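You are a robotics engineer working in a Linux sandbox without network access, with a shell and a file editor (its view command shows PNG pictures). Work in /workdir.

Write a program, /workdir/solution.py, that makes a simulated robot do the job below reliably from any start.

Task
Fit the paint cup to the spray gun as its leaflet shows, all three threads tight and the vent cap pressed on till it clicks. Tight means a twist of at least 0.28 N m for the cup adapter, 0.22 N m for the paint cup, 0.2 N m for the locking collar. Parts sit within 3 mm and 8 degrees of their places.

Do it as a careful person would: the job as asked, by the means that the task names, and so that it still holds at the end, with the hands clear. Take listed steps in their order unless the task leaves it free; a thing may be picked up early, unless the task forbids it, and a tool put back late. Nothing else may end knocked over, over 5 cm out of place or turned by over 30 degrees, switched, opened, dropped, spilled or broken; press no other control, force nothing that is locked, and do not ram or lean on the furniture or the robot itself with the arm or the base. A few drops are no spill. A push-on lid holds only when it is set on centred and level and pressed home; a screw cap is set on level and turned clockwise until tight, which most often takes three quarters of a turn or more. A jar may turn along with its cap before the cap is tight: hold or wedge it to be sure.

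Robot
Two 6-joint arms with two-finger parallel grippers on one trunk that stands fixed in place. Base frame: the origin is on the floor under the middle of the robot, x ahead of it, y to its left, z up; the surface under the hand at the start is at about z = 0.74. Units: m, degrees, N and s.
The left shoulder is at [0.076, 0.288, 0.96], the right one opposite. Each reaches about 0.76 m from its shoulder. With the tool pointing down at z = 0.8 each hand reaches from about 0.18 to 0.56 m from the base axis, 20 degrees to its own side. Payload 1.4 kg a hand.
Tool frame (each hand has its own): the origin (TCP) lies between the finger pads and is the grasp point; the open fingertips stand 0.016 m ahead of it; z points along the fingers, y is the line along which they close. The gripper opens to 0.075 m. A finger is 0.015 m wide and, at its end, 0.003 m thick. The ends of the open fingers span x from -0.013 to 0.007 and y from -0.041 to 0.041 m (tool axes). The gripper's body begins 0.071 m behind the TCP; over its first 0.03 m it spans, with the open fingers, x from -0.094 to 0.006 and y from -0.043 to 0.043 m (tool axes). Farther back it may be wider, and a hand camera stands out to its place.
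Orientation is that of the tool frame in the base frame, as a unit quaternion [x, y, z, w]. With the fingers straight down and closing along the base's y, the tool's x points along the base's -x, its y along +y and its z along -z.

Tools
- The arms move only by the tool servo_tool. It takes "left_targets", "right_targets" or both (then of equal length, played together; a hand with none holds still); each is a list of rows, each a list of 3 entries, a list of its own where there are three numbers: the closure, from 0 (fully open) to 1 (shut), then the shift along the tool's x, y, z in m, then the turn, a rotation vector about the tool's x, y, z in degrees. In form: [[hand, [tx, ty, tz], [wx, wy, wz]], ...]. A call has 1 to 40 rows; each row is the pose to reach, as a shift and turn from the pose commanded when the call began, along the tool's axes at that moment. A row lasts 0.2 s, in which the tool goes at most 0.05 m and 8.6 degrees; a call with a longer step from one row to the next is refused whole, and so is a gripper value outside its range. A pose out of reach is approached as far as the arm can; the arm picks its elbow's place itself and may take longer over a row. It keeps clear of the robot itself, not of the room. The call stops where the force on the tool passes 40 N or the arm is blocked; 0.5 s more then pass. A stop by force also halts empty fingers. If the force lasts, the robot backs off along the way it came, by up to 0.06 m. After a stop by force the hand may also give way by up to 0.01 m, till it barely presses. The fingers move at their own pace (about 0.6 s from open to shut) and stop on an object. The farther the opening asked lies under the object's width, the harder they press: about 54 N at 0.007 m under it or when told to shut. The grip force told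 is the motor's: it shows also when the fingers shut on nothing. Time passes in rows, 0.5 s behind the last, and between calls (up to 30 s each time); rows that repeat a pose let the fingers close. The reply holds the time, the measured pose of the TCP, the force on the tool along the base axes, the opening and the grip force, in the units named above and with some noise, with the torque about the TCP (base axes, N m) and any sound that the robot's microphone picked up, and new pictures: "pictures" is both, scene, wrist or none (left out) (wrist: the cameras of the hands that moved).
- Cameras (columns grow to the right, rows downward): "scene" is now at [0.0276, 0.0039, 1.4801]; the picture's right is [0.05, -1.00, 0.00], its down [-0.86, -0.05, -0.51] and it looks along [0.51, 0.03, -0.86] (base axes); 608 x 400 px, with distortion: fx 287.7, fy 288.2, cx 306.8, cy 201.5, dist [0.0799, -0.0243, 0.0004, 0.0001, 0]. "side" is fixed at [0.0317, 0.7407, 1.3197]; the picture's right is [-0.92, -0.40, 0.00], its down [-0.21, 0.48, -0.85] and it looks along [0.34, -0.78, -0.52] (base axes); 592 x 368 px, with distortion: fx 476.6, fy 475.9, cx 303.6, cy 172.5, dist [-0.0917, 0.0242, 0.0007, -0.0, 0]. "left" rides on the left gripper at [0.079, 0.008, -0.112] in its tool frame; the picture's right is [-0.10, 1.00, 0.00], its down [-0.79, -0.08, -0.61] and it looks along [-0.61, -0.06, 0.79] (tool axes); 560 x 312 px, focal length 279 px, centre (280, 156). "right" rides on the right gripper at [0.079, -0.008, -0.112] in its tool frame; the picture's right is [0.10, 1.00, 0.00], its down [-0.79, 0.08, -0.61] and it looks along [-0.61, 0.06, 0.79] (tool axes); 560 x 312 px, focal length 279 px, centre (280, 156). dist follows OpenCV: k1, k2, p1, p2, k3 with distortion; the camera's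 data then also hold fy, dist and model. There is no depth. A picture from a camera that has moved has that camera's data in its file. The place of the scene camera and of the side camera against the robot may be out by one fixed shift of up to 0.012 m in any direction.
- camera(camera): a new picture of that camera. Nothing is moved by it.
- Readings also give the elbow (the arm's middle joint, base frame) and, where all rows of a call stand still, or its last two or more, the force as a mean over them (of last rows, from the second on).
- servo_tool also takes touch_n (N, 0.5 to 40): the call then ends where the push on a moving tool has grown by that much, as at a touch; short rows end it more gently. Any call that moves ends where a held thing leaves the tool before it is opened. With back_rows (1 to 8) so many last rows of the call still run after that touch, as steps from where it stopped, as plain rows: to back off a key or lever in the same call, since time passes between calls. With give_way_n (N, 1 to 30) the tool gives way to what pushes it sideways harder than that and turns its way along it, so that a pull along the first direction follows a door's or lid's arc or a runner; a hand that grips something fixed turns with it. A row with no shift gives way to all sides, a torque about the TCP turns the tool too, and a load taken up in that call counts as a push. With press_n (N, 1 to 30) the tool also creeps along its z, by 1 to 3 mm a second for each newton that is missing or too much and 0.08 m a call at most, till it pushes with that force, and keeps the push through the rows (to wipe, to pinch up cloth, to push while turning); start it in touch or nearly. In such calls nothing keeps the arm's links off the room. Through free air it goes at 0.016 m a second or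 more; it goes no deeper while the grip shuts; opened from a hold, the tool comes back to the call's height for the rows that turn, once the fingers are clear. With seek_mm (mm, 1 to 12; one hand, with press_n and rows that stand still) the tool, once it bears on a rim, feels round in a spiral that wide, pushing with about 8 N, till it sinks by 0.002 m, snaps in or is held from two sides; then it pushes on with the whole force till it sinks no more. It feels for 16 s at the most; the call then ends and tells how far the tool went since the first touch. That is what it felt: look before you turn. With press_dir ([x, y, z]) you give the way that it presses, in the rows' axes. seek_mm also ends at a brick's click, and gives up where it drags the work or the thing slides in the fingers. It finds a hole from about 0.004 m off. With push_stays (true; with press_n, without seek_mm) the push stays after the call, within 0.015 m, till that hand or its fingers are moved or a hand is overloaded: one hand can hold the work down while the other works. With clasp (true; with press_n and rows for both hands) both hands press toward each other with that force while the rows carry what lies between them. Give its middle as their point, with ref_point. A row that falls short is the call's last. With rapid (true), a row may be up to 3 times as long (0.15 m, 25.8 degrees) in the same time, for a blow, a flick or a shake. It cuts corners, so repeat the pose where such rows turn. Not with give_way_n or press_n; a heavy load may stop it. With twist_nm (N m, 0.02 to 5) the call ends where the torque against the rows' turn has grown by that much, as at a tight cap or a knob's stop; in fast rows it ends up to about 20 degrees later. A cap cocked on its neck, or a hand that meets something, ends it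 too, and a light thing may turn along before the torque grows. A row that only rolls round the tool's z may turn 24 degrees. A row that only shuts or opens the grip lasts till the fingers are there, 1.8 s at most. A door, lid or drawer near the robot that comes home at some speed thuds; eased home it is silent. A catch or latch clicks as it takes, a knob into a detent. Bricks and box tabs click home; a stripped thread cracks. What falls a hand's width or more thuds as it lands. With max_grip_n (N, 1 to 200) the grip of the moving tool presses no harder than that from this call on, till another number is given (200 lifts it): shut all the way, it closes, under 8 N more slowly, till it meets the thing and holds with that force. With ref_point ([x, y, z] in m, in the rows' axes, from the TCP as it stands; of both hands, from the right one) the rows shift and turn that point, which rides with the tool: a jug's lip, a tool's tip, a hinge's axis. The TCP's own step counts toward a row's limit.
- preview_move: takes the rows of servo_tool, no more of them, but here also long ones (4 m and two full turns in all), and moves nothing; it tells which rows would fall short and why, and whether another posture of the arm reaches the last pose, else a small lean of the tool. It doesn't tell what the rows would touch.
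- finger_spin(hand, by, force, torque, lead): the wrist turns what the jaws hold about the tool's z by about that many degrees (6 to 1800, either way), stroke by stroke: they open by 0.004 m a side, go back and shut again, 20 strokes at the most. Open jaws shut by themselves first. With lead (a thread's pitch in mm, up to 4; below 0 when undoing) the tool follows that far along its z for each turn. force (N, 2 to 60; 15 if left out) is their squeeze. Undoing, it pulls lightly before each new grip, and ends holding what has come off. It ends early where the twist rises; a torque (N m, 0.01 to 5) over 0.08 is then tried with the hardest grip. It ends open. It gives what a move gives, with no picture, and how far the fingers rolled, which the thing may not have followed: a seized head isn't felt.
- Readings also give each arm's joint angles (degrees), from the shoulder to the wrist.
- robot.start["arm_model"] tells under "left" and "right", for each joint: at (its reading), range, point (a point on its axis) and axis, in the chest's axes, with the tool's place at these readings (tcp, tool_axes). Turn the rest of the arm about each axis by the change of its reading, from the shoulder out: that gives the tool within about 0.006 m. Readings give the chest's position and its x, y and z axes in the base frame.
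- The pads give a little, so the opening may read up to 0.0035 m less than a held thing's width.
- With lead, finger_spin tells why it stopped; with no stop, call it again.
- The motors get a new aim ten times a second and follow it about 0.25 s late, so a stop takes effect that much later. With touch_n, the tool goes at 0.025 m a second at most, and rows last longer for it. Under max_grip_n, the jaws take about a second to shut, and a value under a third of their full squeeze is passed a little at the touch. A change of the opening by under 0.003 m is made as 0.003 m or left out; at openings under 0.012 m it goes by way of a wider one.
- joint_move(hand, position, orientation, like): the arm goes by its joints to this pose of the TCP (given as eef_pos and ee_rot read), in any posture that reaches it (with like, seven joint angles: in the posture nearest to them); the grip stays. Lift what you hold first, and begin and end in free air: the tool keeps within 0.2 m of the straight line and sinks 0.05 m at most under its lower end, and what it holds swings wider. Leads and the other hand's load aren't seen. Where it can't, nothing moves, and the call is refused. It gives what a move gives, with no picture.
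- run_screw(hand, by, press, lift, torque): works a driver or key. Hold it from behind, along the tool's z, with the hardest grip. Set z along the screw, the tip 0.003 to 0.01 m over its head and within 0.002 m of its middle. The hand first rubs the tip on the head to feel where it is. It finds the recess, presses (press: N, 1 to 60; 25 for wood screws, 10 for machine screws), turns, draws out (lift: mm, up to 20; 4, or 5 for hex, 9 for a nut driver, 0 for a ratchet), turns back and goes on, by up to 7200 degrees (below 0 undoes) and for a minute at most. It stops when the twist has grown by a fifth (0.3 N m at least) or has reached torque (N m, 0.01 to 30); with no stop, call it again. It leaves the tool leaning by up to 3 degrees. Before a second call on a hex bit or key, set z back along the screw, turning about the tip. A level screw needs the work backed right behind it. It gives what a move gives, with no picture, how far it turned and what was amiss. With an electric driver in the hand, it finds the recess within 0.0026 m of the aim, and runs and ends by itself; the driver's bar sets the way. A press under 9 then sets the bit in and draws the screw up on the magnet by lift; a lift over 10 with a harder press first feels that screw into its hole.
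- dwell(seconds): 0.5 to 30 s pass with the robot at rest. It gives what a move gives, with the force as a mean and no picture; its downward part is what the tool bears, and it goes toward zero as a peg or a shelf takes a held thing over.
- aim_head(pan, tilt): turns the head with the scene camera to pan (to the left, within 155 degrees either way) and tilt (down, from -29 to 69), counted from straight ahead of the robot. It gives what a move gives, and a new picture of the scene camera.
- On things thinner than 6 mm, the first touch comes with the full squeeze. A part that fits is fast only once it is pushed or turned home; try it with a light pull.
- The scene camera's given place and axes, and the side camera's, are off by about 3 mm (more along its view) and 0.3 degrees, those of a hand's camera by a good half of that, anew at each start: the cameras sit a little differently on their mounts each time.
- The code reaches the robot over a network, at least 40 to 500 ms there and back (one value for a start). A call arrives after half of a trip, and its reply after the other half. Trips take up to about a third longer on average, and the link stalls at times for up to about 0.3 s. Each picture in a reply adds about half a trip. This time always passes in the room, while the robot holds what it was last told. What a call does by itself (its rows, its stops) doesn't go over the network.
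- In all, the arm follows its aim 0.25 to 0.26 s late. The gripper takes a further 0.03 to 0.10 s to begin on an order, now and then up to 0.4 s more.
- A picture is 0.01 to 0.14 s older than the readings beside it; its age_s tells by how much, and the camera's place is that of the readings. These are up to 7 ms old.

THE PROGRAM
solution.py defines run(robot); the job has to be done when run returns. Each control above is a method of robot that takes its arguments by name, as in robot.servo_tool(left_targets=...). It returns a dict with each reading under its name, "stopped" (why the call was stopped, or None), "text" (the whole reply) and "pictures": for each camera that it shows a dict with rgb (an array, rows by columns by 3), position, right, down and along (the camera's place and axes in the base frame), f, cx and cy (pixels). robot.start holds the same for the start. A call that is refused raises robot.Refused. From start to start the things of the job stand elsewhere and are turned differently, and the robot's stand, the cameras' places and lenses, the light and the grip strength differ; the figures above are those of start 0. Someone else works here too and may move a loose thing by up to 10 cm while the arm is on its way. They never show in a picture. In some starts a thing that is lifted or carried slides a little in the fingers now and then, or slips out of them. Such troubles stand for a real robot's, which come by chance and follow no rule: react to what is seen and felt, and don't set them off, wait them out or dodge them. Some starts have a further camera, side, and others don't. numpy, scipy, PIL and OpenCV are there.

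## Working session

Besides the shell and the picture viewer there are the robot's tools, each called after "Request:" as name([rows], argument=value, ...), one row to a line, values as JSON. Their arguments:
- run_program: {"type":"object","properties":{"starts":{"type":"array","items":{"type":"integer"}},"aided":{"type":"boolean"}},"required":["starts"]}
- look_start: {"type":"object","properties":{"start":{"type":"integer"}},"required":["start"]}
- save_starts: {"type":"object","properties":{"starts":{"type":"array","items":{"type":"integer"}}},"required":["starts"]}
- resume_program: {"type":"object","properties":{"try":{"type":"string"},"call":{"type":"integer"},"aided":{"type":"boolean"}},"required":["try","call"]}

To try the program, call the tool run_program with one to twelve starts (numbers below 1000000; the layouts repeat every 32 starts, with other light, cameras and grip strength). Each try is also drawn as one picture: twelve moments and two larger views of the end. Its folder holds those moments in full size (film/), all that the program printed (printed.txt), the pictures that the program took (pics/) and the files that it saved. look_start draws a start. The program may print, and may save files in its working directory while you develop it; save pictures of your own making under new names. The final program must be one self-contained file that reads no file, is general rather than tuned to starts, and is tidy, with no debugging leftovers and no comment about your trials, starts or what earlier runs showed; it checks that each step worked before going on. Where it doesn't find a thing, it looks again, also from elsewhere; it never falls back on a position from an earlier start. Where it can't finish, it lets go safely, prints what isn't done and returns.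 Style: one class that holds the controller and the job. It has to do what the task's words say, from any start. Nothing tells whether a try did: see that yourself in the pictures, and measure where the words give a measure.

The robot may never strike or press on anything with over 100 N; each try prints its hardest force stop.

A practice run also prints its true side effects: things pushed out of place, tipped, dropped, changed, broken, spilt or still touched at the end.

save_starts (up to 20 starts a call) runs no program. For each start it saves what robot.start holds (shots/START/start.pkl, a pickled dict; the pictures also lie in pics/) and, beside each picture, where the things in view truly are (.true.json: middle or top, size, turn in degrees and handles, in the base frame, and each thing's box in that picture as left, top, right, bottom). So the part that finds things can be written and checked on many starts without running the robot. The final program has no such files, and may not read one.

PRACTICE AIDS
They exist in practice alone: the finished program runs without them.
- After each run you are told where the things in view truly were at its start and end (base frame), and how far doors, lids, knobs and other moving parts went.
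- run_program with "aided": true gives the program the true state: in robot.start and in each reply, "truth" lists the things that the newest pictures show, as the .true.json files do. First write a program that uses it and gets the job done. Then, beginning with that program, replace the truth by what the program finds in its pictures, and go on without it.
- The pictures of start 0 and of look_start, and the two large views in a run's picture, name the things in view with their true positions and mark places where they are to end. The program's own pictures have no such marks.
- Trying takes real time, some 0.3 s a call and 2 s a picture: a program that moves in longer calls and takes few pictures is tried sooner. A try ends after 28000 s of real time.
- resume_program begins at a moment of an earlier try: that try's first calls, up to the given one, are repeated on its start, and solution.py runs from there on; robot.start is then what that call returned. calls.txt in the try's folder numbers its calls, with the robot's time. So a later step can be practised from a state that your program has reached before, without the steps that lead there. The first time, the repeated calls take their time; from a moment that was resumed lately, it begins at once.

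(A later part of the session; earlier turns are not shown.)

```bash
cd /workdir && sed -n 1,420p job.py
```

```text
from det import *

# ---------------------------------------------------------------- the job
CAMERA_PLACE = np.array([0.079, 0.0, -0.112])
PUSHING_TIP = np.array([0.004, 0.0, 0.016])
SLIM = 0.8
CARRY_GRIP, SPIN_GRIP, FIRM_GRIP, FULL_GRIP = 25, 14, 35, 200
PICK_PLAY, RELEASE_PLAY = 0.02, 0.012
STIFFNESS = np.array([80.0, 80, 80, 10, 10, 10])
BEARINGS = np.arange(0, 360, 10.0)
SURVEY = [(0.30, 0.38, 0.90, -10, 0, 0), (0.40, 0.33, 0.92, -60, 15, 15), (0.40, 0.22, 0.96, 5, 25, -15),
          (0.40, 0.10, 0.97, -45, 25, -10), (0.33, 0.0, 0.97, 20, 20, 0), (0.24, 0.08, 0.95, -10, 0, 20),
          (0.24, 0.2, 0.89, -50, 5, -15), (0.29, 0.25, 0.87, 15, -5, 10)]
PLAINEST_FIRST = ["locking collar", "cup lid", "paint strainer", "sealing ring", "vent cap", "cup adapter",
                  "plug filter", "cup liner", "paint cup"]


def readings(reply, hand):
    """An arm's joint angles, TCP and tool axes as a reply tells them."""
    return (np.radians(reply[hand + "_joint angles"])[JOINTS], np.array(reply[hand + "_eef_pos"]),
            Rotation.from_quat(reply[hand + "_ee_rot"]).as_matrix())


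def carried(thing, place, axes):
    """A body given in tool axes, in the base frame."""
    return body(thing.shape, place + axes @ thing.origin, axes @ thing.axis)


def in_tool(thing, place, axes):
    return body(thing.shape, (thing.origin - place) @ axes, thing.axis @ axes)


def poses_round(thing, bearing, pitch, level):
    """Tool poses that pinch a body at a level, from bearings round its axis."""
    axes = np.column_stack([*across(thing.axis), thing.axis]) @ pointing(bearing, pitch)
    return thing.origin + np.multiply.outer(level, thing.axis) - axes @ PINCH, axes


def shortfall(value, enough):
    return np.maximum(1 - value / enough, 0)


class Setback(Exception):
    """A step went wrong and has to be taken up again."""


class NoWay(Setback):
    """A move could not be planned; nothing has moved."""


class SprayGunJob:
    """Drives both arms through the leaflet's steps, checking each one in the hand cameras."""

    def __init__(self, robot):
        self.robot, self.reply = robot, robot.start
        self.errors = {hand: np.zeros(len(ERROR_SPREAD)) for hand in SIDE}
        self.aim = {hand: self.read_pose(hand) for hand in SIDE}
        self.closure = dict.fromkeys(SIDE, 0.0)
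        self.held = dict.fromkeys(SIDE)
        self.loose, self.stack, self.blocks = {}, [], []
        self.table, self.board, self.clicked = TABLE_HEIGHT, None, False
        self.random = np.random.default_rng(0)

    # ------------------------------------------------------------ readings and pictures

    def call(self, control, **arguments):
        self.reply = getattr(self.robot, control)(**arguments)
        self.clicked |= "click" in self.reply["text"]
        return self.reply

    def read_pose(self, hand):
        return readings(self.reply, hand)[1:]

    def width(self, hand):
        return self.reply[hand + "_grip_width"]

    def pose(self, hand, reply=None):
        q, place, axes = readings(reply or self.reply, hand)
        return corrected(SIDE[hand], q, self.errors[hand], place, axes)

    def joints(self, hand):
        return self.solve(hand, *self.pose(hand))

    def in_hand(self, hand):
        return carried(self.held[hand].thing, *self.pose(hand))

    def look(self, hand):
        """A picture from a hand's camera, taken with the arm at rest."""
        return self.view(hand, self.call("servo_tool", pictures="wrist", **self.rows(hand, [self.aim[hand]])))

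    def view(self, hand, reply):
        picture = reply["pictures"][hand]
        axes = Rotation.from_matrix(np.c_[picture["right"], picture["down"], picture["along"]]).as_matrix()
        view = Record(camera=hand, q=readings(reply, hand)[0], read_eye=np.array(picture["position"]), read_axes=axes,
                      focal=picture["f"], centre=np.array([picture["cx"], picture["cy"]]) - 0.5, slack=0.0007,
                      rgb=picture["rgb"], image=cv2.GaussianBlur(picture["rgb"].astype(np.float32), (0, 0), 0.6),
                      hands=[(*self.pose(one, reply), reply[one + "_grip_width"]) for one in SIDE],
                      blocks=self.blocks, maps={})
        place_camera(view, self.errors[hand])
        return view

    # ------------------------------------------------------------ where the arms can be

    def solve(self, hand, place, axes):
        return inverse(SIDE[hand], place - arm_shift(SIDE[hand], self.errors[hand]), axes)

    def slack(self, hand, q):
        """How far (degrees) the joints are from their ends, from a stretched elbow and from a wrist's flip."""
        read = q - self.errors[hand][:6]
        ends = np.degrees(np.minimum(read - JOINT_LOW, JOINT_HIGH - read)) - [0, 0, 0, 1.5, 20, 0]
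        return np.minimum(ends.min(-1), np.degrees(q[..., 2]) - 24)

    def obstacles(self, but=None):
        return [thing for name, thing in self.loose.items() if name != but] + self.stack

    def room_distance(self, points, things):
        """Distance of points from the table, the fixed things and these bodies."""
        shape, points = points.shape[:-1], points.reshape(-1, 3)
        nearest = points[:, 2] - self.table
        for block in self.blocks:
            nearest = np.minimum(nearest, box_distance(block, points))
        for thing in things:
            offset = points - middle(thing)
            near = np.einsum("ni,ni->n", offset, offset) < (thing.shape.reach + 0.08) ** 2
            nearest[near] = np.minimum(nearest[near], distance(thing, points[near]))
        return nearest.reshape(shape)

    def balls(self, hand, q, width):
        return arm_balls(SIDE[hand], q, width) + arm_shift(SIDE[hand], self.errors[hand])

    def body_clearance(self, hand, q, width, other=True):
        """Room left between an arm and the robot's trunk, its own upper arm and the other arm."""
        balls, joints = arm_balls(SIDE[hand], q - self.errors[hand][:6], width), forward(SIDE[hand], q)[2]
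        trunk = np.linalg.norm(np.maximum(balls[..., ::2] - [0.16, 0.89], 0), axis=-1)
        shoulder, elbow = joints[..., None, 1, :], joints[..., None, 2, :]
        own = np.minimum(segment_distance(arm_base(SIDE[hand]) - 0.1 * UP, arm_base(SIDE[hand]), balls) - 0.065,
                         segment_distance(shoulder, elbow, balls) - 0.05)
        own[..., len(HAND_BALLS):] = 1
        nearest = (np.minimum(trunk, own) - BALL_RADII).min(-1)
        if other:
            far = arm_balls(SIDE[OTHER[hand]], readings(self.reply, OTHER[hand])[0], self.width(OTHER[hand]))
            some = np.r_[0:len(HAND_BALLS) - 8:4, len(HAND_BALLS) - 8:len(BALL_RADII)]
            gaps = np.linalg.norm(balls[..., some, None, :] - far[some], axis=-1) - BALL_RADII[some]
            nearest = np.minimum(nearest, (gaps.min(-1) - BALL_RADII[some]).min(-1) - 0.05)
        return nearest

    def clearance(self, hand, q, width):
        """Room left round an arm, and round what it carries, at these joint angles (any batch)."""
        nearest = (self.room_distance(self.balls(hand, q, width), self.obstacles()) - BALL_RADII).min(-1)
        if self.held[hand]:
            place, axes = forward(SIDE[hand], q)[:2]
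            place = place + arm_shift(SIDE[hand], self.errors[hand])
            points = place[..., None, :] + rim_points(self.held[hand].thing) @ np.swapaxes(axes, -1, -2)
            nearest = np.minimum(nearest, self.room_distance(points, self.obstacles()).min(-1))
        return np.minimum(nearest, self.body_clearance(hand, q, width) + 0.01)

    # ------------------------------------------------------------ moving

    def to_read(self, hand, q):
        """The pose that the readings show when the joints truly stand at q."""
        read = q - joint_errors(SIDE[hand], q, self.errors[hand])
        return forward(SIDE[hand], q - joint_errors(SIDE[hand], read, self.errors[hand]))[:2]

    def rows(self, hand, poses):
        (place, axes), turn, rows = self.aim[hand], np.zeros(3), []
        for p, a in poses:
            short = log(axes.T @ a)
            turn = min(short, short - 2 * np.pi * unit(short), key=lambda way: np.linalg.norm(way - turn))
            rows.append([self.closure[hand], ((p - place) @ axes).tolist(), np.degrees(turn).tolist()])
        return {hand + "_targets": rows}

    def play(self, hand, poses, **options):
        """Send poses, as the readings tell them, as rows; returns why the call stopped, or None."""
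        for start in range(0, len(poses), 40):
            batch = poses[start:start + 40]
            reply = self.call("servo_tool", **self.rows(hand, batch), **options)
            stopped = reply["stopped"] or ("out of reach" if "short by" in reply["text"] else None)
            self.aim[hand] = self.read_pose(hand) if stopped else batch[-1]
            self.check_holds()
            if stopped:
                return stopped
        return None

    def check_holds(self):
        for hand, held in self.held.items():
            if held and self.width(hand) < 2 * held.radius - 0.006:
                self.loose[held.name] = posed(held.thing.shape, self.pose(hand)[0], UP, self.board)
                self.held[hand] = None
                raise Setback(f"the {held.name} slipped out of the fingers")

    def slide(self, hand, shift, turn=np.zeros(3), pivot=None, step=0.02, rest=0, **options):
        """Move the tool from its present aim by a shift and a turn about a pivot, in the true base frame."""
        place, axes = self.pose(hand)
        pivot = place if pivot is None else pivot
        sweep = np.linalg.norm(shift) + np.linalg.norm(np.cross(turn, place - pivot))
        count = int(max(1, np.ceil(sweep / step), np.ceil(np.degrees(np.linalg.norm(turn)) / 8)))
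        turns = rot(np.outer(np.arange(count + 1) / count, turn))
        places = pivot + np.outer(np.arange(count + 1) / count, shift) + turns @ (place - pivot)
        (p0, a0), *reads = [self.to_read(hand, q) for q in self.solve(hand, places, turns @ axes)]
        aim_place, aim_axes = self.aim[hand]
        poses = [(aim_place + p - p0, a @ a0.T @ aim_axes) for p, a in reads]
        return self.play(hand, poses + poses[-1:] * rest, **options)

    def slide_to(self, hand, place, axes, **options):
        here, now = self.pose(hand)
        return self.slide(hand, place - here, log(axes @ now.T), **options)

    def settle(self, hand, place, axes, within=0.001):
        for _ in range(3):
            here, now = self.pose(hand)
            if np.linalg.norm(place - here) < within and np.linalg.norm(log(axes @ now.T)) < 0.02:
                return
            self.slide_to(hand, place, axes, rest=1)

    def approach(self, hand, place, axes):
        """Cover the last stretch to a pose, slowly at the end."""
        self.slide_to(hand, place + 0.15 * (self.pose(hand)[0] - place), axes, step=0.012, rest=1)
        self.settle(hand, place, axes)

    def route(self, hand, goal, width):
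        """The shortest smooth joint path found that keeps clear of everything, or None."""
        start, t = self.joints(hand), np.linspace(0, 1, 21)[:, None]
        ends = self.clearance(hand, np.array([start, goal]), width)
        line, lift = start + t * (goal - start), np.radians([0, -25, 0, 0, 0, 0])
        for spread in (0, 0.3, 0.6, 1.0, 1.0, 1.5, 1.5, 2.0, 2.0):
            bends = spread * (lift * self.random.random((40 if spread else 1, 2, 1, 1)) + self.random.normal(
                0, np.radians([20, 15, 25, 20, 12, 12]), (40 if spread else 1, 2, 1, 6)))
            paths = line + 3 * t * (1 - t) * ((1 - t) * bends[:, 0] + t * bends[:, 1])
            paths = paths[self.slack(hand, paths).min(1) > min(2, self.slack(hand, line[::20]).min() - 0.1)]
            lengths = np.linalg.norm(np.diff(paths, axis=1) * [3, 3, 2, 1, 1, 0.7], axis=2).sum(1)
            for path in paths[np.argsort(lengths)]:
                gone = np.r_[0, np.linalg.norm(np.diff(forward(SIDE[hand], path)[0], axis=0), axis=1).cumsum()]
                needed = np.minimum(ends[0] + 0.15 * gone, ends[1] + 0.15 * (gone[-1] - gone)) - 0.002
                if (self.clearance(hand, path, width) > np.minimum(needed, 0.02)).all():
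                    return path
        return None

    def travel(self, hand, place, axes):
        """Go to a pose through free air."""
        width = self.width(hand) if self.held[hand] else OPEN * (1 - self.closure[hand])
        for _ in range(3):
            path = self.route(hand, self.solve(hand, place, axes), width)
            if path is None:
                break
            poses = self.paced(hand, path)
            if "short by" not in self.preview(self.rows(hand, poses[::-1][::len(poses) // 40 + 1][::-1])):
                stopped = self.play(hand, poses)
                if stopped:
                    raise Setback(f"the {hand} arm was stopped on its way: {stopped}")
                return
        raise NoWay(f"the {hand} arm found no clear way")

    def preview(self, rows):
        return self.robot.preview_move(**rows)["text"]

    def paced(self, hand, path):
        """A joint path as poses a row apart, with a soft start and end."""
        places, frames = forward(SIDE[hand], path)[:2]
        rows = np.maximum(np.linalg.norm(np.diff(places, axis=0), axis=1) / 0.04,
                          np.linalg.norm(log(frames[1:] @ np.swapaxes(frames[:-1], 1, 2)), axis=1) / 0.125)
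        done = np.r_[0, rows.cumsum()]
        marks = np.r_[np.linspace(0, max(done[-1] - 0.5, 0), int(done[-1]) + 2)[:-1] + min(0.3, done[-1]),
                      max(done[-1] - 0.3, 0), done[-1]]
        poses = [self.to_read(hand, np.array([np.interp(mark, done, joint) for joint in path.T]))
                 for mark in np.sort(marks)]
        return self.lead_in(hand, poses[0]) + poses

    def lead_in(self, hand, pose):
        """Rows from the present aim toward a pose, where that is more than one row away."""
        place, axes = self.aim[hand]
        shift, turn = pose[0] - place, log(pose[1] @ axes.T)
        count = int(max(np.linalg.norm(shift) / 0.04, np.linalg.norm(turn) / 0.125)) + 1
        return [(place + shift * i / count, rot(turn * i / count) @ axes) for i in range(1, count)]

    def lean_on(self, hand, place, axes, forces, point):
        """Stay at a true tool pose while pushing with one force after another at a point given in tool axes."""
        q = self.solve(hand, place, axes)
        tcp, _, joints, hinges = forward(SIDE[hand], q)
        levers = np.cross(hinges, tcp + axes @ point - joints)
        poses = [self.to_read(hand, q + levers @ force / STIFFNESS) for force in forces]
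        return self.play(hand, self.lead_in(hand, poses[0]) + poses)

    def relax(self, hand):
        """Stop pushing, by aiming at where the tool is."""
        self.play(hand, self.lead_in(hand, self.read_pose(hand)) + [self.read_pose(hand)])

    def set_opening(self, hand, width, force=None):
        self.closure[hand] = float(np.clip(1 - width / OPEN, 0, 1))
        self.play(hand, [self.aim[hand]], **({"max_grip_n": force} if force else {}))

    def let_go(self, hand, radius):
        """Open the fingers just clear of a part, which then counts as loose where it is."""
        self.relax(hand)
        if self.held[hand]:
            self.loose[self.held[hand].name], self.held[hand] = self.in_hand(hand), None
        self.set_opening(hand, 2 * radius + RELEASE_PLAY)

    def way_out(self, hand, place, axes, width, gap=0.035):
        """The shift, up or back along the fingers, that takes a hand most clearly away from a pose."""
        shifts = gap * unit(np.array([UP, UP - axes[:, 2], -axes[:, 2]]))
        places = place + np.linspace(0.2, 1, 5)[:, None, None] * shifts
        q = self.solve(hand, places, np.broadcast_to(axes, (5, 3, 3, 3)))
        room = self.clearance(hand, q, width)
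        merit = np.minimum(room.min(0), 0.004) + 0.1 * np.minimum(room[-1], 0.02) - (self.slack(hand, q).min(0) < 1)
        return shifts[np.argmax(merit - [0, 1e-5, 2e-5])]

    def withdraw(self, hand):
        return self.slide(hand, self.way_out(hand, *self.pose(hand), self.width(hand), 0.04), step=0.012)

    def park(self, hand):
        place = np.array([0.29, 0.33 * SIDE[hand], 0.98])
        if np.linalg.norm(self.pose(hand)[0] - place) > 0.025:
            self.closure[hand] = self.closure[hand] if self.held[hand] else SLIM
            self.travel(hand, place, pointing(0, 10))

    # ------------------------------------------------------------ looking

    def face(self, hand, target, span, elevation, avoid=()):
        """Turn a camera on a point from about this far and this high (degrees), across other bearings."""
        yaw, tilt, away, sideways, ahead = combinations(np.arange(-120, 121, 12), np.arange(0, 81, 10),
                                                        span * np.array([1, 1.25, 1.6]), [-0.4, 0, 0.4], [0.35, 0.5])
        axes = pointing(yaw, tilt)
        rays = np.einsum("nij,nj->ni", axes, unit(np.c_[-ahead, sideways, np.ones(len(yaw))]))
        places = target - away[:, None] * rays - axes @ CAMERA_PLACE
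        q = self.solve(hand, places, axes)
        cost = (np.abs(np.degrees(np.arcsin(-rays[:, 2])) - elevation) / 20 + 2 * away / span + np.abs(sideways)
                + 0.25 * np.linalg.norm(q - self.joints(hand), axis=1) - ahead)
        for bearing in avoid:
            cost += 3 * (unit(rays * [1, 1, 0]) @ bearing) ** 2
        order = np.argsort(cost)
        order = order[((self.slack(hand, q) > 4) & (places[:, 2] > self.table + 0.09))[order]]
        far = self.balls(OTHER[hand], self.joints(OTHER[hand]), self.width(OTHER[hand]))
        between = [thing for thing in self.obstacles() if np.linalg.norm((middle(thing) - target)[:2]) > 0.02]
        self.closure[hand] = 0.0
        for start in range(0, len(order), 40):
            batch = order[start:start + 40]
            sight = target - np.linspace(0.04, away[batch], 16, axis=1)[..., None] * rays[batch, None]
            behind = np.linalg.norm(sight[:, 1:, None] - far, axis=-1) - BALL_RADII
            good = ((self.clearance(hand, q[batch], OPEN) > 0.02) & (behind.min((1, 2)) > 0.012)
                    & (self.room_distance(sight, between).min(1) > 0.008))
            for i in batch[good][:3]:
                with suppress(NoWay):
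                    return self.travel(hand, places[i], axes[i])
        raise NoWay(f"the {hand} hand found nowhere to look from")

    def look_round(self, hand, target, span, elevation, count=2):
        """Views of a point from different sides."""
        views, bearings = [], []
        for _ in range(count):
            self.face(hand, target, span, elevation, bearings)
            views.append(self.look(hand))
            bearings.append(unit((target - views[-1].eye) * [1, 1, 0]))
        return views

    def look_down_on(self, target, span, count=2):
        """Views of a place on the table with the nearer hand, or else the other one; none if neither can."""
        for hand in sorted(SIDE, key=lambda hand: -SIDE[hand] * target[1]):
            with suppress(NoWay):
                self.park(OTHER[hand])
                return self.look_round(hand, target, span, 48, count)
        return []

    def survey(self):
        """Look at the table from all round, work out what the readings are out by, and find the gun."""
        shots = []
        for hand in SIDE:
            self.park(hand)
        for shift in ((0, 0, 0), (0.03, -0.02, 0.04), (-0.03, 0.02, 0.07)):
            for hand, side in SIDE.items():
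                for x, y, z, yaw, tilt, roll in SURVEY:
                    with suppress(NoWay):
                        self.travel(hand, np.add([x, y * side, z], shift), pointing(yaw * side, tilt, roll * side))
                        shots.append((self.look(hand), self.reply))
                self.park(hand)
            self.errors, points = calibrate([view for view, _ in shots])
            views = [self.view(view.camera, reply) for view, reply in shots]
            inlet, support = find_inlet(views)
            self.note("inlet", inlet, support, len(points))
            if len(points) > 150 and support > 0.25:
                self.map_room(inlet, find_heading(views, inlet), points)
                return views
        raise Setback("the spray gun was not found")

    def map_room(self, inlet, heading, points):
        """Put in the board, the gun in its stand, the leaflet, and a fence past each end of the board."""
        axes, foot = about(2, heading), inlet.origin - INLET_OVER_BOARD * UP
        self.stack, self.table = [inlet, body(SPIGOT, inlet.origin, inlet.axis)], foot[2] - BOARD_THICKNESS
        self.board = box((*BOARD_LOW, -0.05), (*BOARD_HIGH, 0), foot, axes)
        self.blocks += [self.board, box((-0.019, -0.083, 0), (0.019, 0.051, 0.106), foot, axes),
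                        box((-0.042, -0.095, 0), (0.042, 0.06, 0.008), foot, axes), find_leaflet(points, foot),
                        box((-1, 0.55, -1), (1, 1, 1), foot, axes), box((-1, -1, -1), (1, -0.55, 1), foot, axes)]

    # ------------------------------------------------------------ finding the parts

    def spot(self, name, views, near=None):
        """Note a part's best pose in these views, anywhere or near a place; returns how sure that is."""
        shape, others = PARTS[name].shape, self.obstacles(but=name)
        spots = likely_spots(shape, views, self.blocks, others) if near is None else [near]
        thing, before = find_part(shape, spots, views, self.board, others), self.loose.pop(name, None)
        self.note("spot", name, thing, views, near is not None)
        if thing is None or thing.score < POSSIBLE:
            return 0.0
        head = before.axis if before else unit(thing.origin - self.board.centre)
        if shape.two_way and thing.axis @ (UP + 0.5 * head) < 0:
            thing.origin, thing.axis = thing.origin + shape.high * thing.axis, -thing.axis
        self.loose[name] = thing
        return thing.score

    def locate(self, name):
        """Measure a loose part from close by, and return the views; where it isn't found, search ever wider."""
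        inlet, wide = self.stack[0].origin, []
        last = [middle(self.loose[name])] if name in self.loose else []
        sweep = [inlet + (x, y, -0.09) for y in (0.3, 0.1, -0.1, -0.3) for x in (-0.1, 0.1)]
        for targets, span, count in ((last, 0.28, 3), (sweep, 0.3, 1), (sweep, 0.22, 2), ([], 0, 0)):
            if name in self.loose:
                place = middle(self.loose[name])
                close = self.look_down_on(place, 0.19)
                if self.spot(name, close, place) > LIKELY:
                    return close
                wide += close
```

```bash
cd /workdir && sed -n 420,940p job.py
```

```text
                wide += close
            for target in targets:
                wide += self.look_down_on(target, span, count)
            if targets:
                self.spot(name, wide)
        raise Setback(f"the {name} was not found")

    def gone(self, views):
        """The loose parts that these views should show, and don't."""
        names = []
        for name, thing in self.loose.items():
            near, copy = best_views(thing, views, 2), body(thing.shape, thing.origin, thing.axis)
            edges = [seen_outline(thing, view, self.obstacles(but=name)) for view in near]
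            near = [view for view, edge in zip(near, edges) if len(edge.points) > max(30, 0.7 * edge.whole)]
            if near and (score := search([copy], near, 0.008, self.obstacles(but=name))) < POSSIBLE:
                names.append(name)
            if near: self.note("gone", name, score)
        return names

    def take_stock(self, views):
        unsure = [name for name in PLAINEST_FIRST if self.spot(name, views) < SURE]
        for name in unsure:
            with suppress(Setback):
                self.locate(name)

    # ------------------------------------------------------------ planning grips

    def seat(self, name, rise=0.0):
        """Where a part belongs on the gun, or so far over that."""
        inlet = self.stack[0]
        return body(PARTS[name].shape, inlet.origin + (PARTS[name].seat + rise) * inlet.axis, inlet.axis)

    def obstacles_at(self, name):
        """What will stand on the gun and on the table when it is a part's turn."""
        names, turn = list(PARTS), list(PARTS).index(name)
        return [*self.stack[:2], *map(self.seat, names[:turn]),
                *(self.loose[later] for later in names[turn + 1:] if later in self.loose)]

    def grounded(self, thing):
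        """A body, let down or raised onto the ground where it seems to be nearly on that."""
        gap = height_over_ground(thing, self.board)
        return body(thing.shape, thing.origin - gap * (abs(gap) < 0.005) * UP, thing.axis)

    def grip_costs(self, grips, thing, play, things, bearings=BEARINGS):
        """How awkward it is to hold a body, by hand, grip and bearing; infinite where the arm cannot."""
        row, bearing = combinations(np.arange(len(grips)), bearings)
        places, axes = poses_round(thing, bearing, grips.pitch[row], grips.level[row])
        lean, costs = np.degrees(np.arcsin(np.abs(axes[:, 2, 1]))), np.full((2, len(row)), np.inf)
        for cost, hand in zip(costs, SIDE):
            index = np.flatnonzero((axes[:, 2, 2] < 0.1) & (lean < 45))
            q = self.solve(hand, places[index], axes[index])
            slack = np.minimum(self.slack(hand, q), self.slack(hand, self.solve(hand, places[index] + 0.03 * UP, axes[index])))
            index, q, slack = index[slack > 3], q[slack > 3], slack[slack > 3]
            widths = np.minimum(2 * grips.radius[row[index]] + play, OPEN)
            balls = self.balls(hand, q, widths)
            clear = ((balls[..., 2] - BALL_RADII).min(1) > self.table) & (self.body_clearance(hand, q, widths, False) > 0.003)
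            gaps = self.room_distance(balls[clear], things) - BALL_RADII
            tips, rest, index = gaps[:, FINGERTIPS].min(1), gaps[:, ~FINGERTIPS].min(1), index[clear]
            cost[index] = np.where((tips > 0.0005) & (rest > 0.004), 2 * shortfall(rest, 0.015) + shortfall(tips, 0.002)
                                   + shortfall(slack[clear], 15) + lean[index] / 30, np.inf)
        return costs.reshape(2, len(grips), len(bearings))

    def seating_costs(self, name, grips):
        """How awkward it is to hold a part on and over its seat, by hand, grip and bearing."""
        kit, costs = PARTS[name], np.full((2, len(grips), len(BEARINGS)), np.inf)
        costs[:, grips.seats] = np.maximum(*(self.grip_costs(grips[grips.seats], self.seat(name, rise), RELEASE_PLAY,
                                                             self.obstacles_at(name)) for rise in (0, kit.entry)))
        return costs

    def resting_places(self, name):
        """Poses in which a part could be set down, standing or lying, on roomy spots of the board in easy reach."""
        shape, points, spots = PARTS[name].shape, table_grid(self.table + BOARD_THICKNESS + 0.005), []
        room = (self.board.half - np.abs((points - self.board.centre) @ self.board.axes))[:, :2].min(1) + 0.015
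        for block in self.blocks[1:]:
            room = np.minimum(room, box_distance(block, points))
        for thing in self.obstacles(but=name):
            room = np.minimum(room, np.linalg.norm((points - middle(thing))[:, :2], axis=1) - thing.shape.reach)
        for side in (1, -1, 1, -1):
            reach = np.linalg.norm((points - arm_base(side))[:, :2], axis=1)
            best = np.argmax(np.minimum(room, shape.reach + 0.05) - 0.15 * np.abs(reach - 0.33))
            if room[best] > shape.reach + 0.012:
                spots.append(points[best])
            room[np.linalg.norm(points - points[best], axis=1) < 0.07] = 0
        return [posed(shape, spot, axis, self.board) for spot in spots for axis in (UP, *cone(UP, 90, 8))]

    def plan_grip(self, name, onto_gun):
        """How to pick a part up: to fit it if that can be done at once, else as the first of a few moves
        that leave it where and how it can be fitted from."""
        grips, thing = PARTS[name].grips, self.grounded(self.loose[name])
        picking = self.grip_costs(grips, thing, PICK_PLAY, self.obstacles(but=name))
        firmness, seating = 3 * shortfall(grips.contact, 0.014), self.seating_costs(name, grips)
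        fitting = seating.min(2) + shortfall(np.isfinite(seating).sum(2), 10) + np.abs(grips.pitch) / 60
        total, goal = picking.min(2) + firmness + fitting, None
        if not (onto_gun and np.isfinite(total).any()):
            places = self.resting_places(name)
            if not places:
                raise NoWay(f"there is no room to set the {name} down")
            handling = np.array([self.grip_costs(grips, place, PICK_PLAY, self.obstacles_at(name)).min(2)
                                 for place in places])
            leaving = handling + np.array([4 if place.axis[2] > 0.5 else 7 for place in places])[:, None, None]
            onward = fitting
            for _ in range(3):
                through = leaving + (handling + firmness + onward).min((1, 2))[:, None, None]
                onward = np.minimum(fitting, through.min(0))
            total = picking.min(2) + firmness + through.min(0)
            goal = places[through.reshape(len(places), -1)[:, total.argmin()].argmin()]
        if not np.isfinite(total).any():
            raise NoWay(f"neither hand can get at the {name}")
        arm, row = np.unravel_index(total.argmin(), total.shape)
        axes = poses_round(thing, BEARINGS[picking[arm, row].argmin()], grips.pitch[row], grips.level[row])[1]
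        self.note("plan", name, list(SIDE)[arm], grips[row], total.min(), axes, goal)
        return Record(name=name, hand=list(SIDE)[arm], way=grips[row:row + 1], radius=grips.radius[row], axes=axes,
                      goal=goal)

    def plan_turning(self, name):
        """The grip that turns a part on the gun best, with its first bearing and how far it can go clockwise."""
        grips, bearings = PARTS[name].grips, np.arange(0, 360, 5.0)
        grips = grips[grips.seats & (grips.pitch >= 0) & (grips.pitch <= 70)]
        free = np.isfinite(self.grip_costs(grips, self.seat(name), RELEASE_PLAY, self.obstacles_at(name), bearings))
        arcs = 5.0 * np.cumprod([np.roll(free, steps, axis=2) for steps in range(41)], axis=0)[1:].sum(0)
        merit = 2 * np.log(arcs + 1e-3) - (grips.pitch / 20 + 2 * shortfall(grips.contact, 0.016) - grips.level)[:, None]
        arm, row, first = np.unravel_index(merit.argmax(), merit.shape)
        return Record(name=name, hand=list(SIDE)[arm], pitch=grips.pitch[row], level=grips.level[row],
                      radius=grips.radius[row], first=bearings[first], arc=arcs[arm, row, first])

    # ------------------------------------------------------------ picking up and setting down

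    def sight(self, hand, things, others, views, lean):
        """Place bodies anew in a hand's own picture; earlier views help to tell how far away they are."""
        own = self.look(hand)
        score = search(things, [own], 0.006, others)
        for view in views:
            view.slack = 0.002
        own.slack, seen = 0.0002, group(things, 0.003, lean)
        fit([seen], [own, *views], (4, 3, 2, 2, 1.5), others)
        self.note("sight", score, seen, [own, *views])
        return score > POSSIBLE

    def grasp(self, grip, views):
        """Pinch a loose part."""
        hand, thing, way = grip.hand, self.loose[grip.name], grip.way[0]
        opening = min(OPEN, 2 * grip.radius + PICK_PLAY)
        place = self.grounded(thing).origin + way.level * thing.axis - grip.axes @ PINCH
        self.park(OTHER[hand])
        self.closure[hand] = 1 - opening / OPEN
        self.travel(hand, place + self.way_out(hand, place, grip.axes, opening, 0.03), grip.axes)
        planned = thing.axis
        if not self.sight(hand, [thing], self.obstacles(but=grip.name), views, 2):
            raise Setback(f"the {grip.name} is no longer where it was")
        axes = rot(swing(planned, thing.axis)) @ grip.axes
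        self.approach(hand, thing.origin + way.level * thing.axis - axes @ PINCH, axes)
        self.set_opening(hand, 0, CARRY_GRIP)
        self.show(hand, "shut")
        if abs(self.width(hand) - 2 * grip.radius + 0.001) > 0.004:
            self.set_opening(hand, opening)
            raise Setback(f"the fingers missed the {grip.name}")
        grip.thing = in_tool(self.loose.pop(grip.name), *self.pose(hand))
        grip.thing.origin[1], grip.thing.axis = 0, unit(grip.thing.axis * [1, 0, 1])
        self.held[hand] = grip

    def check_grip(self, hand):
        """Measure in a hand's own picture whether what it holds has slid or turned; returns that view."""
        own, (place, axes), tried = self.look(hand), self.pose(hand), []
        for degrees in (0, -8, 8, -16, 16, -24, 24):
            thing = self.in_hand(hand)
            displace([thing], 0, rot(np.radians(degrees) * axes[:, 1]), place + axes @ PINCH)
            tried.append((search([thing], [own], 0.008, self.obstacles()) - 0.003 * abs(degrees), thing))
        self.note("grip", hand, tried)
        self.held[hand].thing = in_tool(max(tried, key=lambda one: one[0])[1], place, axes)
        return own

    def carry(self, hand, goal, costs):
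        """Bring the held part to a pose, with the hand at the cheapest bearing that it can get to."""
        thing, way = self.held[hand].thing, self.held[hand].way[0]
        for i in np.argsort(costs)[:min(6, np.isfinite(costs).sum())]:
            axes = poses_round(goal, BEARINGS[i], way.pitch, way.level)[1]
            axes = rot(swing(axes @ thing.axis, goal.axis)) @ axes
            place = goal.origin - axes @ thing.origin
            if self.slack(hand, self.solve(hand, place, axes)) > 1:
                with suppress(NoWay):
                    return self.travel(hand, place, axes)
        raise NoWay(f"the {self.held[hand].name} cannot be carried there")

    def lower(self, hand, down, height, centre=None):
        """Lower the held part from about this height until it stops following, on a line through a centre."""
        beyond = 0.0
        for _ in range(24):
            before, drop = self.in_hand(hand).origin, float(np.clip(height / 2, 0.003, 0.01))
            aside = np.zeros(3) if centre is None else centre - before - ((centre - before) @ down) * down
            self.slide(hand, drop * down + 0.6 * aside * (np.linalg.norm(aside) > 0.0005), step=0.002)
            sunk = (self.in_hand(hand).origin - before) @ down
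            height, beyond = height - sunk, max(0.0, beyond + drop - sunk)
            self.show(hand, f"sink {beyond * 1000:.1f}")
            if beyond > 0.009 or (beyond > 0.004 and self.reply[hand + "_ft_force"] @ down < -3):
                break

    def set_down(self, hand):
        """Set the held part on the board: where that was planned, or else wherever it is easiest."""
        grip, arm = self.held[hand], list(SIDE).index(hand)
        options = [(self.grip_costs(grip.way, goal, PICK_PLAY, self.obstacles())[arm, 0], goal)
                   for goal in ([grip.goal] if grip.goal else self.resting_places(grip.name))]
        grip.goal = None
        self.park(OTHER[hand])
        for costs, goal in sorted(options, key=lambda one: one[0].min() - 3 * one[1].axis[2]):
            with suppress(NoWay):
                self.carry(hand, body(goal.shape, goal.origin + 0.025 * UP, goal.axis), costs)
                break
        else:
            raise NoWay(f"the {grip.name} cannot be set down")
        own = self.check_grip(hand)
        thing = self.in_hand(hand)
        fit([group([thing], 0.001, 5)], [own], (3, 2, 2, 1.5))
        grip.thing = in_tool(thing, *self.pose(hand))
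        self.slide(hand, goal.origin + 0.015 * UP - thing.origin, swing(thing.axis, goal.axis), thing.origin, 0.005)
        self.lower(hand, -UP, 0.012)
        self.let_go(hand, grip.radius)
        self.withdraw(hand)

    def fetch(self, name, onto_gun=True):
        """Find a part and lift it, moving and regripping it first where the hand could not fit it as it lies."""
        for _ in range(5):
            views = self.locate(name)
            for other in set(self.gone(views)) - {name}:
                with suppress(Setback):
                    self.locate(other)
            grip = self.plan_grip(name, onto_gun)
            self.grasp(grip, views)
            self.slide(grip.hand, 0.006 * UP, step=0.003)
            self.withdraw(grip.hand)
            if grip.goal is None:
                return grip.hand
            self.set_down(grip.hand)
            if not onto_gun:
                return None
        raise Setback(f"the {name} could not be gripped the right way up")

    def clear_the_way(self):
        """Move now the parts that would be out of reach once the cup stands on the gun."""
        for name, kit in PARTS.items():
            if name in self.loose and kit.seat > 0.03:
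                costs = self.grip_costs(kit.grips, self.grounded(self.loose[name]), PICK_PLAY, self.obstacles_at(name))
                self.note("later", name, costs.min(), np.isfinite(costs).sum())
                if np.isfinite(costs).sum() < 10:
                    try:
                        self.fetch(name, onto_gun=False)
                    except Setback as setback:
                        self.recover(setback)

    # ------------------------------------------------------------ setting a part on the gun

    def offset(self, name, thing):
        """Where a body's foot is from a part's seat: sideways, and how high; and by how many degrees it leans."""
        seat = self.seat(name)
        off = thing.origin - seat.origin
        return off - (off @ seat.axis) * seat.axis, off @ seat.axis, degrees_between(thing.axis, seat.axis)

    def headroom(self, name):
        """The height over its seat at which a part clears everything on the gun."""
        inlet = self.stack[0]
        return max((top.origin - inlet.origin) @ inlet.axis + top.shape.high for top in self.stack) - PARTS[name].seat

    def bring(self, name, hand):
        """Carry the held part to just over the gun, with the hand on its own side."""
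        way = self.held[hand].way
        hinges = poses_round(self.seat(name), BEARINGS, way.pitch[0], way.level[0])[1][:, :, 1]
        costs = self.seating_costs(name, way)[list(SIDE).index(hand), 0] - hinges @ pointing(-45 * SIDE[hand], 0)[:, 1]
        self.carry(hand, self.seat(name, self.headroom(name) + 0.014), costs)

    def watch(self, name, hand):
        """Measure the held part against the gun: in its own hand's camera, and from two sides in the other's."""
        watching = self.look_round(OTHER[hand], self.in_hand(hand).origin, 0.19, 12)
        own, thing = self.check_grip(hand), self.in_hand(hand)
        groups = line_up(thing, self.stack, own, watching, 0.009)
        self.held[hand].thing = in_tool(thing, *self.pose(hand))
        self.note("line", name, groups, [own, *watching], hand)
        return self.offset(name, thing)

    def steer(self, name, hand, rise):
        """Move the held part, upright, to a height over its seat."""
        thing, goal = self.in_hand(hand), self.seat(name, rise)
        turn, shift = swing(thing.axis, goal.axis), goal.origin - thing.origin
        self.slide(hand, shift, turn * (np.linalg.norm(turn) > 0.008), thing.origin, max(0.001, np.linalg.norm(shift) / 6))
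        return self.offset(name, self.in_hand(hand))

    def enter(self, name, hand):
        """Dab the held part on its mate, lifting and aiming anew each time, until it slips in."""
        entry, up = PARTS[name].entry, self.stack[0].axis
        for rise in (0.005, 0.002, 0.002):
            side, height, _ = self.steer(name, hand, entry + rise)
            self.show(hand, "  hover")
            if np.linalg.norm(side) < 0.0006 and height < entry + 0.0035:
                break
        self.slide(hand, -(height - entry + 0.005) * up - 0.5 * side, step=0.001)
        for dab in range(10):
            side, height, _ = self.offset(name, self.in_hand(hand))
            if height > entry - 0.002 and (self.read_pose(hand)[0] - self.aim[hand][0]) @ up < 0.003:
                self.slide(hand, -0.003 * up, step=0.001)
                side, height, _ = self.offset(name, self.in_hand(hand))
            self.show(hand, f"dab {dab}")
            if height < entry - 0.002:
                return True
            place, axes = self.aim[hand]
            rises = (0.005, 0.009, 0.009, 0.006, 0.004, 0.002, 0.001, 0.0) if dab < 9 else (0.005, 0.01)
            self.play(hand, [(place - 0.5 * side + rise * up, axes) for rise in rises])
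        return False

    def set_on(self, name, hand):
        """Line the held part up with its mate, let it slip in as far as it goes, and let go."""
        kit, lowered = PARTS[name], 0
        for _ in range(12):
            side, height, lean = self.watch(name, hand)
            inside = height < kit.entry - 0.0015 and np.linalg.norm(side) < 0.003
            if inside and (height < kit.proud + 0.002 or lowered > 1):
                self.let_go(hand, self.held[hand].radius)
                return self.withdraw(hand)
            if inside:
                self.steer(name, hand, height)
            elif np.linalg.norm(side) > 0.004 or lean > 6:
                self.slide(hand, max(0.0, self.headroom(name) + 0.008 - height) * UP, step=0.005)
                self.steer(name, hand, self.headroom(name) + 0.008)
                continue
            elif not self.enter(name, hand):
                continue
            self.lower(hand, -self.stack[0].axis, self.offset(name, self.in_hand(hand))[1], self.stack[0].origin)
            self.relax(hand)
            lowered += 1
        raise Setback(f"the {name} does not slip onto its mate")

    def inspect(self, name, hand):
        """Measure how a part sits on the gun, and return the views; none if it is not there."""
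        kit, under = PARTS[name], self.seat(name, PARTS[name].proud)
        self.park(OTHER[hand])
        views = self.look_round(hand, under.origin + 0.7 * kit.shape.high * UP, 0.19, 20)
        search(self.stack, views, 0.008, [under])
        tried = [self.seat(name, rise) for rise in np.arange(0, self.headroom(name) + 0.004, 0.004)]
        thing = max(tried, key=lambda thing: search([thing], views, 0.003, self.stack))
        groups = [group(self.stack, 0.002, 0.7), group([thing], 0.002, 4)]
        groups[0].first_axis = UP
        fit(groups, views, (3, 2, 2, 1.5, 1.5))
        score = rating(thing, views, self.stack)
        self.note("inspect", name, groups, views, score)
        if score < LIKELY:
            return []
        self.loose[name] = thing
        return views

    # ------------------------------------------------------------ screwing and pressing

    def twist(self, hand, count=1):
        """The torque about the gun's axis with which the gripped part resists a clockwise turn."""
        inlet, torques = self.stack[0], []
        for reading in range(count):
            if reading:
                self.call("dwell", seconds=0.5)
            lever = self.pose(hand)[0] - inlet.origin
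            torques.append((self.reply[hand + "_torque"] + np.cross(lever, self.reply[hand + "_ft_force"])) @ inlet.axis)
        return np.mean(torques)

    def swivel(self, hand, degrees, **options):
        """Turn a hand about the gun's axis, anticlockwise."""
        inlet = self.stack[0]
        return self.slide(hand, np.zeros(3), np.radians(degrees) * inlet.axis, inlet.origin, **options)

    def room_to_turn(self, plan):
        (u, v), hinge = across(self.stack[0].axis), self.pose(plan.hand)[1][:, 1]
        return (np.degrees(np.arctan2(-hinge @ u, hinge @ v)) - plan.first + plan.arc + 60) % 360 - 60

    def draw_near(self, name, hand, pose_at, views):
        """Come up to a part on the gun, checking where it is from close by; `pose_at` gives the tool's pose for it."""
        self.park(OTHER[hand])
        place, axes = pose_at()
        self.travel(hand, place + self.way_out(hand, place, axes, OPEN * (1 - self.closure[hand])), axes)
        if not self.sight(hand, [*self.stack, self.loose[name]], [], views, 0.3):
            raise Setback("the gun is no longer where it was")
        self.approach(hand, *pose_at())

    def take_hold(self, plan, force, rise):
        """Turn the open hand back to its first bearing and grip the part there."""
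        self.swivel(plan.hand, plan.arc - self.room_to_turn(plan))
        self.settle(plan.hand, *poses_round(self.seat(plan.name, rise), plan.first, plan.pitch, plan.level), 0.0015)
        self.set_opening(plan.hand, 0, force)
        if abs(self.width(plan.hand) - 2 * plan.radius + 0.001) > 0.004:
            self.let_go(plan.hand, plan.radius)
            raise Setback(f"the {plan.name} is not where it should be on the gun")

    def screw(self, plan, rise, views):
        """Run a part down its thread with a light grip, then tighten it in small steps with a firm one."""
        kit, hand, turned, idle = PARTS[plan.name], plan.hand, 0.0, []
        self.note("turning", plan)
        if plan.arc < 20:
            raise NoWay(f"neither hand can turn the {plan.name}")
        self.closure[hand] = 1 - min(1, (2 * plan.radius + RELEASE_PLAY) / OPEN)
        self.draw_near(plan.name, hand, lambda: poses_round(self.seat(plan.name, rise), plan.first - plan.arc / 2,
                                                            plan.pitch, plan.level), views)
        for _ in range(4 + int(360 * (kit.turns + 1) / plan.arc)):
            self.take_hold(plan, SPIN_GRIP, max(0.0, rise - kit.proud * turned / (360 * kit.turns)))
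            self.slide(hand, -0.003 * self.stack[0].axis)
            snug = False
            while not snug and (room := self.room_to_turn(plan)) > 10:
                stopped = self.swivel(hand, -room, twist_nm=0.1)
                turned += room - self.room_to_turn(plan)
                self.show(hand, f"turn {turned:.0f} tw {self.twist(hand):.2f}")
                if not stopped:
                    idle.append(self.twist(hand))
                    break
                self.swivel(hand, -4)
                snug = self.twist(hand, 2) > np.median(idle or [0.05]) + 0.07
                self.show(hand, f"  snug {snug} tw {self.twist(hand):.2f}")
            self.let_go(hand, plan.radius)
            if snug and self.tighten(plan, kit.twist + np.clip(np.median(idle or [0.05]), 0.03, 0.12) + 0.08):
                return self.withdraw(hand)
        raise Setback(f"the {plan.name} turns without getting tight")

    def tighten(self, plan, wanted):
        hand, twist = plan.hand, 0.0
        self.take_hold(plan, FULL_GRIP if plan.radius < 0.02 else FIRM_GRIP, 0.0)
        while twist < wanted and self.room_to_turn(plan) > max(3, plan.arc - 70):
            self.swivel(hand, -float(np.clip((wanted - twist) / 0.06, 1.5, 4)))
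            twist = self.twist(hand)
            if twist > wanted - 0.05:
                twist = self.twist(hand, 4)
            self.show(hand, f"tight {plan.arc - self.room_to_turn(plan):.1f} tw {twist:.2f}")
        self.let_go(hand, plan.radius)
        return twist >= wanted

    def press_home(self, name, hand, views):
        """Push a part down with the shut fingertips, harder and harder until it clicks."""
        def top():
            return self.seat(name, PARTS[name].shape.high).origin

        rise = self.offset(name, self.loose[name])[1]
        frames = pointing(*combinations(np.arange(-100, 101, 10), np.arange(10, 70, 2.5)))
        q = self.solve(hand, top() + 0.02 * UP - frames @ PUSHING_TIP, frames)
        cost = -frames[:, 2, 2] ** 2 + 0.1 * shortfall(self.slack(hand, q), 15)
        axes = frames[np.argmin(cost + 9 * ((self.slack(hand, q) < 6) | (self.clearance(hand, q, 0) < 0.005)))]
        self.closure[hand] = 1.0
        self.draw_near(name, hand, lambda: (top() + (rise + 0.002) * UP - axes @ PUSHING_TIP, axes), views)
        place = top() - axes @ PUSHING_TIP
        for force in range(3, 37, 3):
            stopped = self.lean_on(hand, place, axes, np.outer([force - 2, force - 1, force, force], -UP), PUSHING_TIP)
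            self.show(hand, f"press {force} {(self.pose(hand)[0] + self.pose(hand)[1] @ PUSHING_TIP - top()) * 1000}")
            if self.clicked or stopped:
                break
        if not stopped:
            self.lean_on(hand, place, axes, np.outer(np.arange(force, -1, -3), -UP), PUSHING_TIP)
        self.slide(hand, 0.03 * UP, step=0.008)

    # ------------------------------------------------------------ the steps

    def recover(self, setback):
        """After a setback, leave both hands empty and in free air."""
        print(f"Setback: {setback}.")
        self.note("SETBACK", setback)
        for hand in SIDE:
            with suppress(Setback):
                if self.held[hand]:
                    self.unload(hand)
                if self.clearance(hand, self.joints(hand), self.width(hand)) < 0.012:
                    self.withdraw(hand)

    def unload(self, hand):
        """Let go of a part on the gun if it is in its mate, and otherwise set it down on the board."""
        grip = self.held[hand]
        side, height, _ = self.offset(grip.name, self.in_hand(hand))
        if np.linalg.norm(side) < 0.004 and height < PARTS[grip.name].entry - 0.0015:
            return self.let_go(hand, grip.radius)
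        if np.linalg.norm(side) < 0.05:
            self.slide(hand, max(0.0, self.headroom(grip.name) + 0.015 - height) * UP, step=0.005)
        self.set_down(hand)

    def fit_part(self, name):
        """Take a part from wherever it is to its seat, and make it fast there."""
        kit, plan = PARTS[name], self.plan_turning(name)
        begun, fast, self.clicked = False, not (kit.twist or kit.clicks), False
        for _ in range(12):
            try:
                for hand in SIDE:
                    if self.held[hand]:
                        self.unload(hand)
                views = self.inspect(name, plan.hand) if begun else []
                if not views:
                    hand, begun = self.fetch(name), True
                    self.bring(name, hand)
                    self.set_on(name, hand)
                    continue
                side, rise, lean = self.offset(name, self.loose[name])
                fast |= kit.clicks and self.clicked
                if rise > kit.proud + 0.002 or np.linalg.norm(side) > 0.003 or lean > 6:
                    grip = self.plan_grip(name, onto_gun=True)
                    self.grasp(grip, views)
                    self.set_on(name, grip.hand)
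                elif fast and rise < 0.002:
                    del self.loose[name]
                    return self.stack.append(self.seat(name))
                elif kit.twist:
                    self.screw(plan, max(rise, 0.0), views)
                    fast = True
                else:
                    self.press_home(name, plan.hand, views)
            except Setback as setback:
                self.recover(setback)
        raise Setback(f"the {name} could not be fitted")

    def run(self):
        to_do = list(PARTS)
        try:
            self.take_stock(self.survey())
            self.clear_the_way()
            while to_do:
                self.fit_part(to_do[0])
                print(f"The {to_do.pop(0)} is fitted.")
                self.checkpoint()
        except (Setback, self.robot.Refused) as setback:
            self.recover(setback)
            print(f"Not done: {', '.join(to_do)}.")
        for hand in SIDE:
            with suppress(Setback):
                self.park(hand)
```

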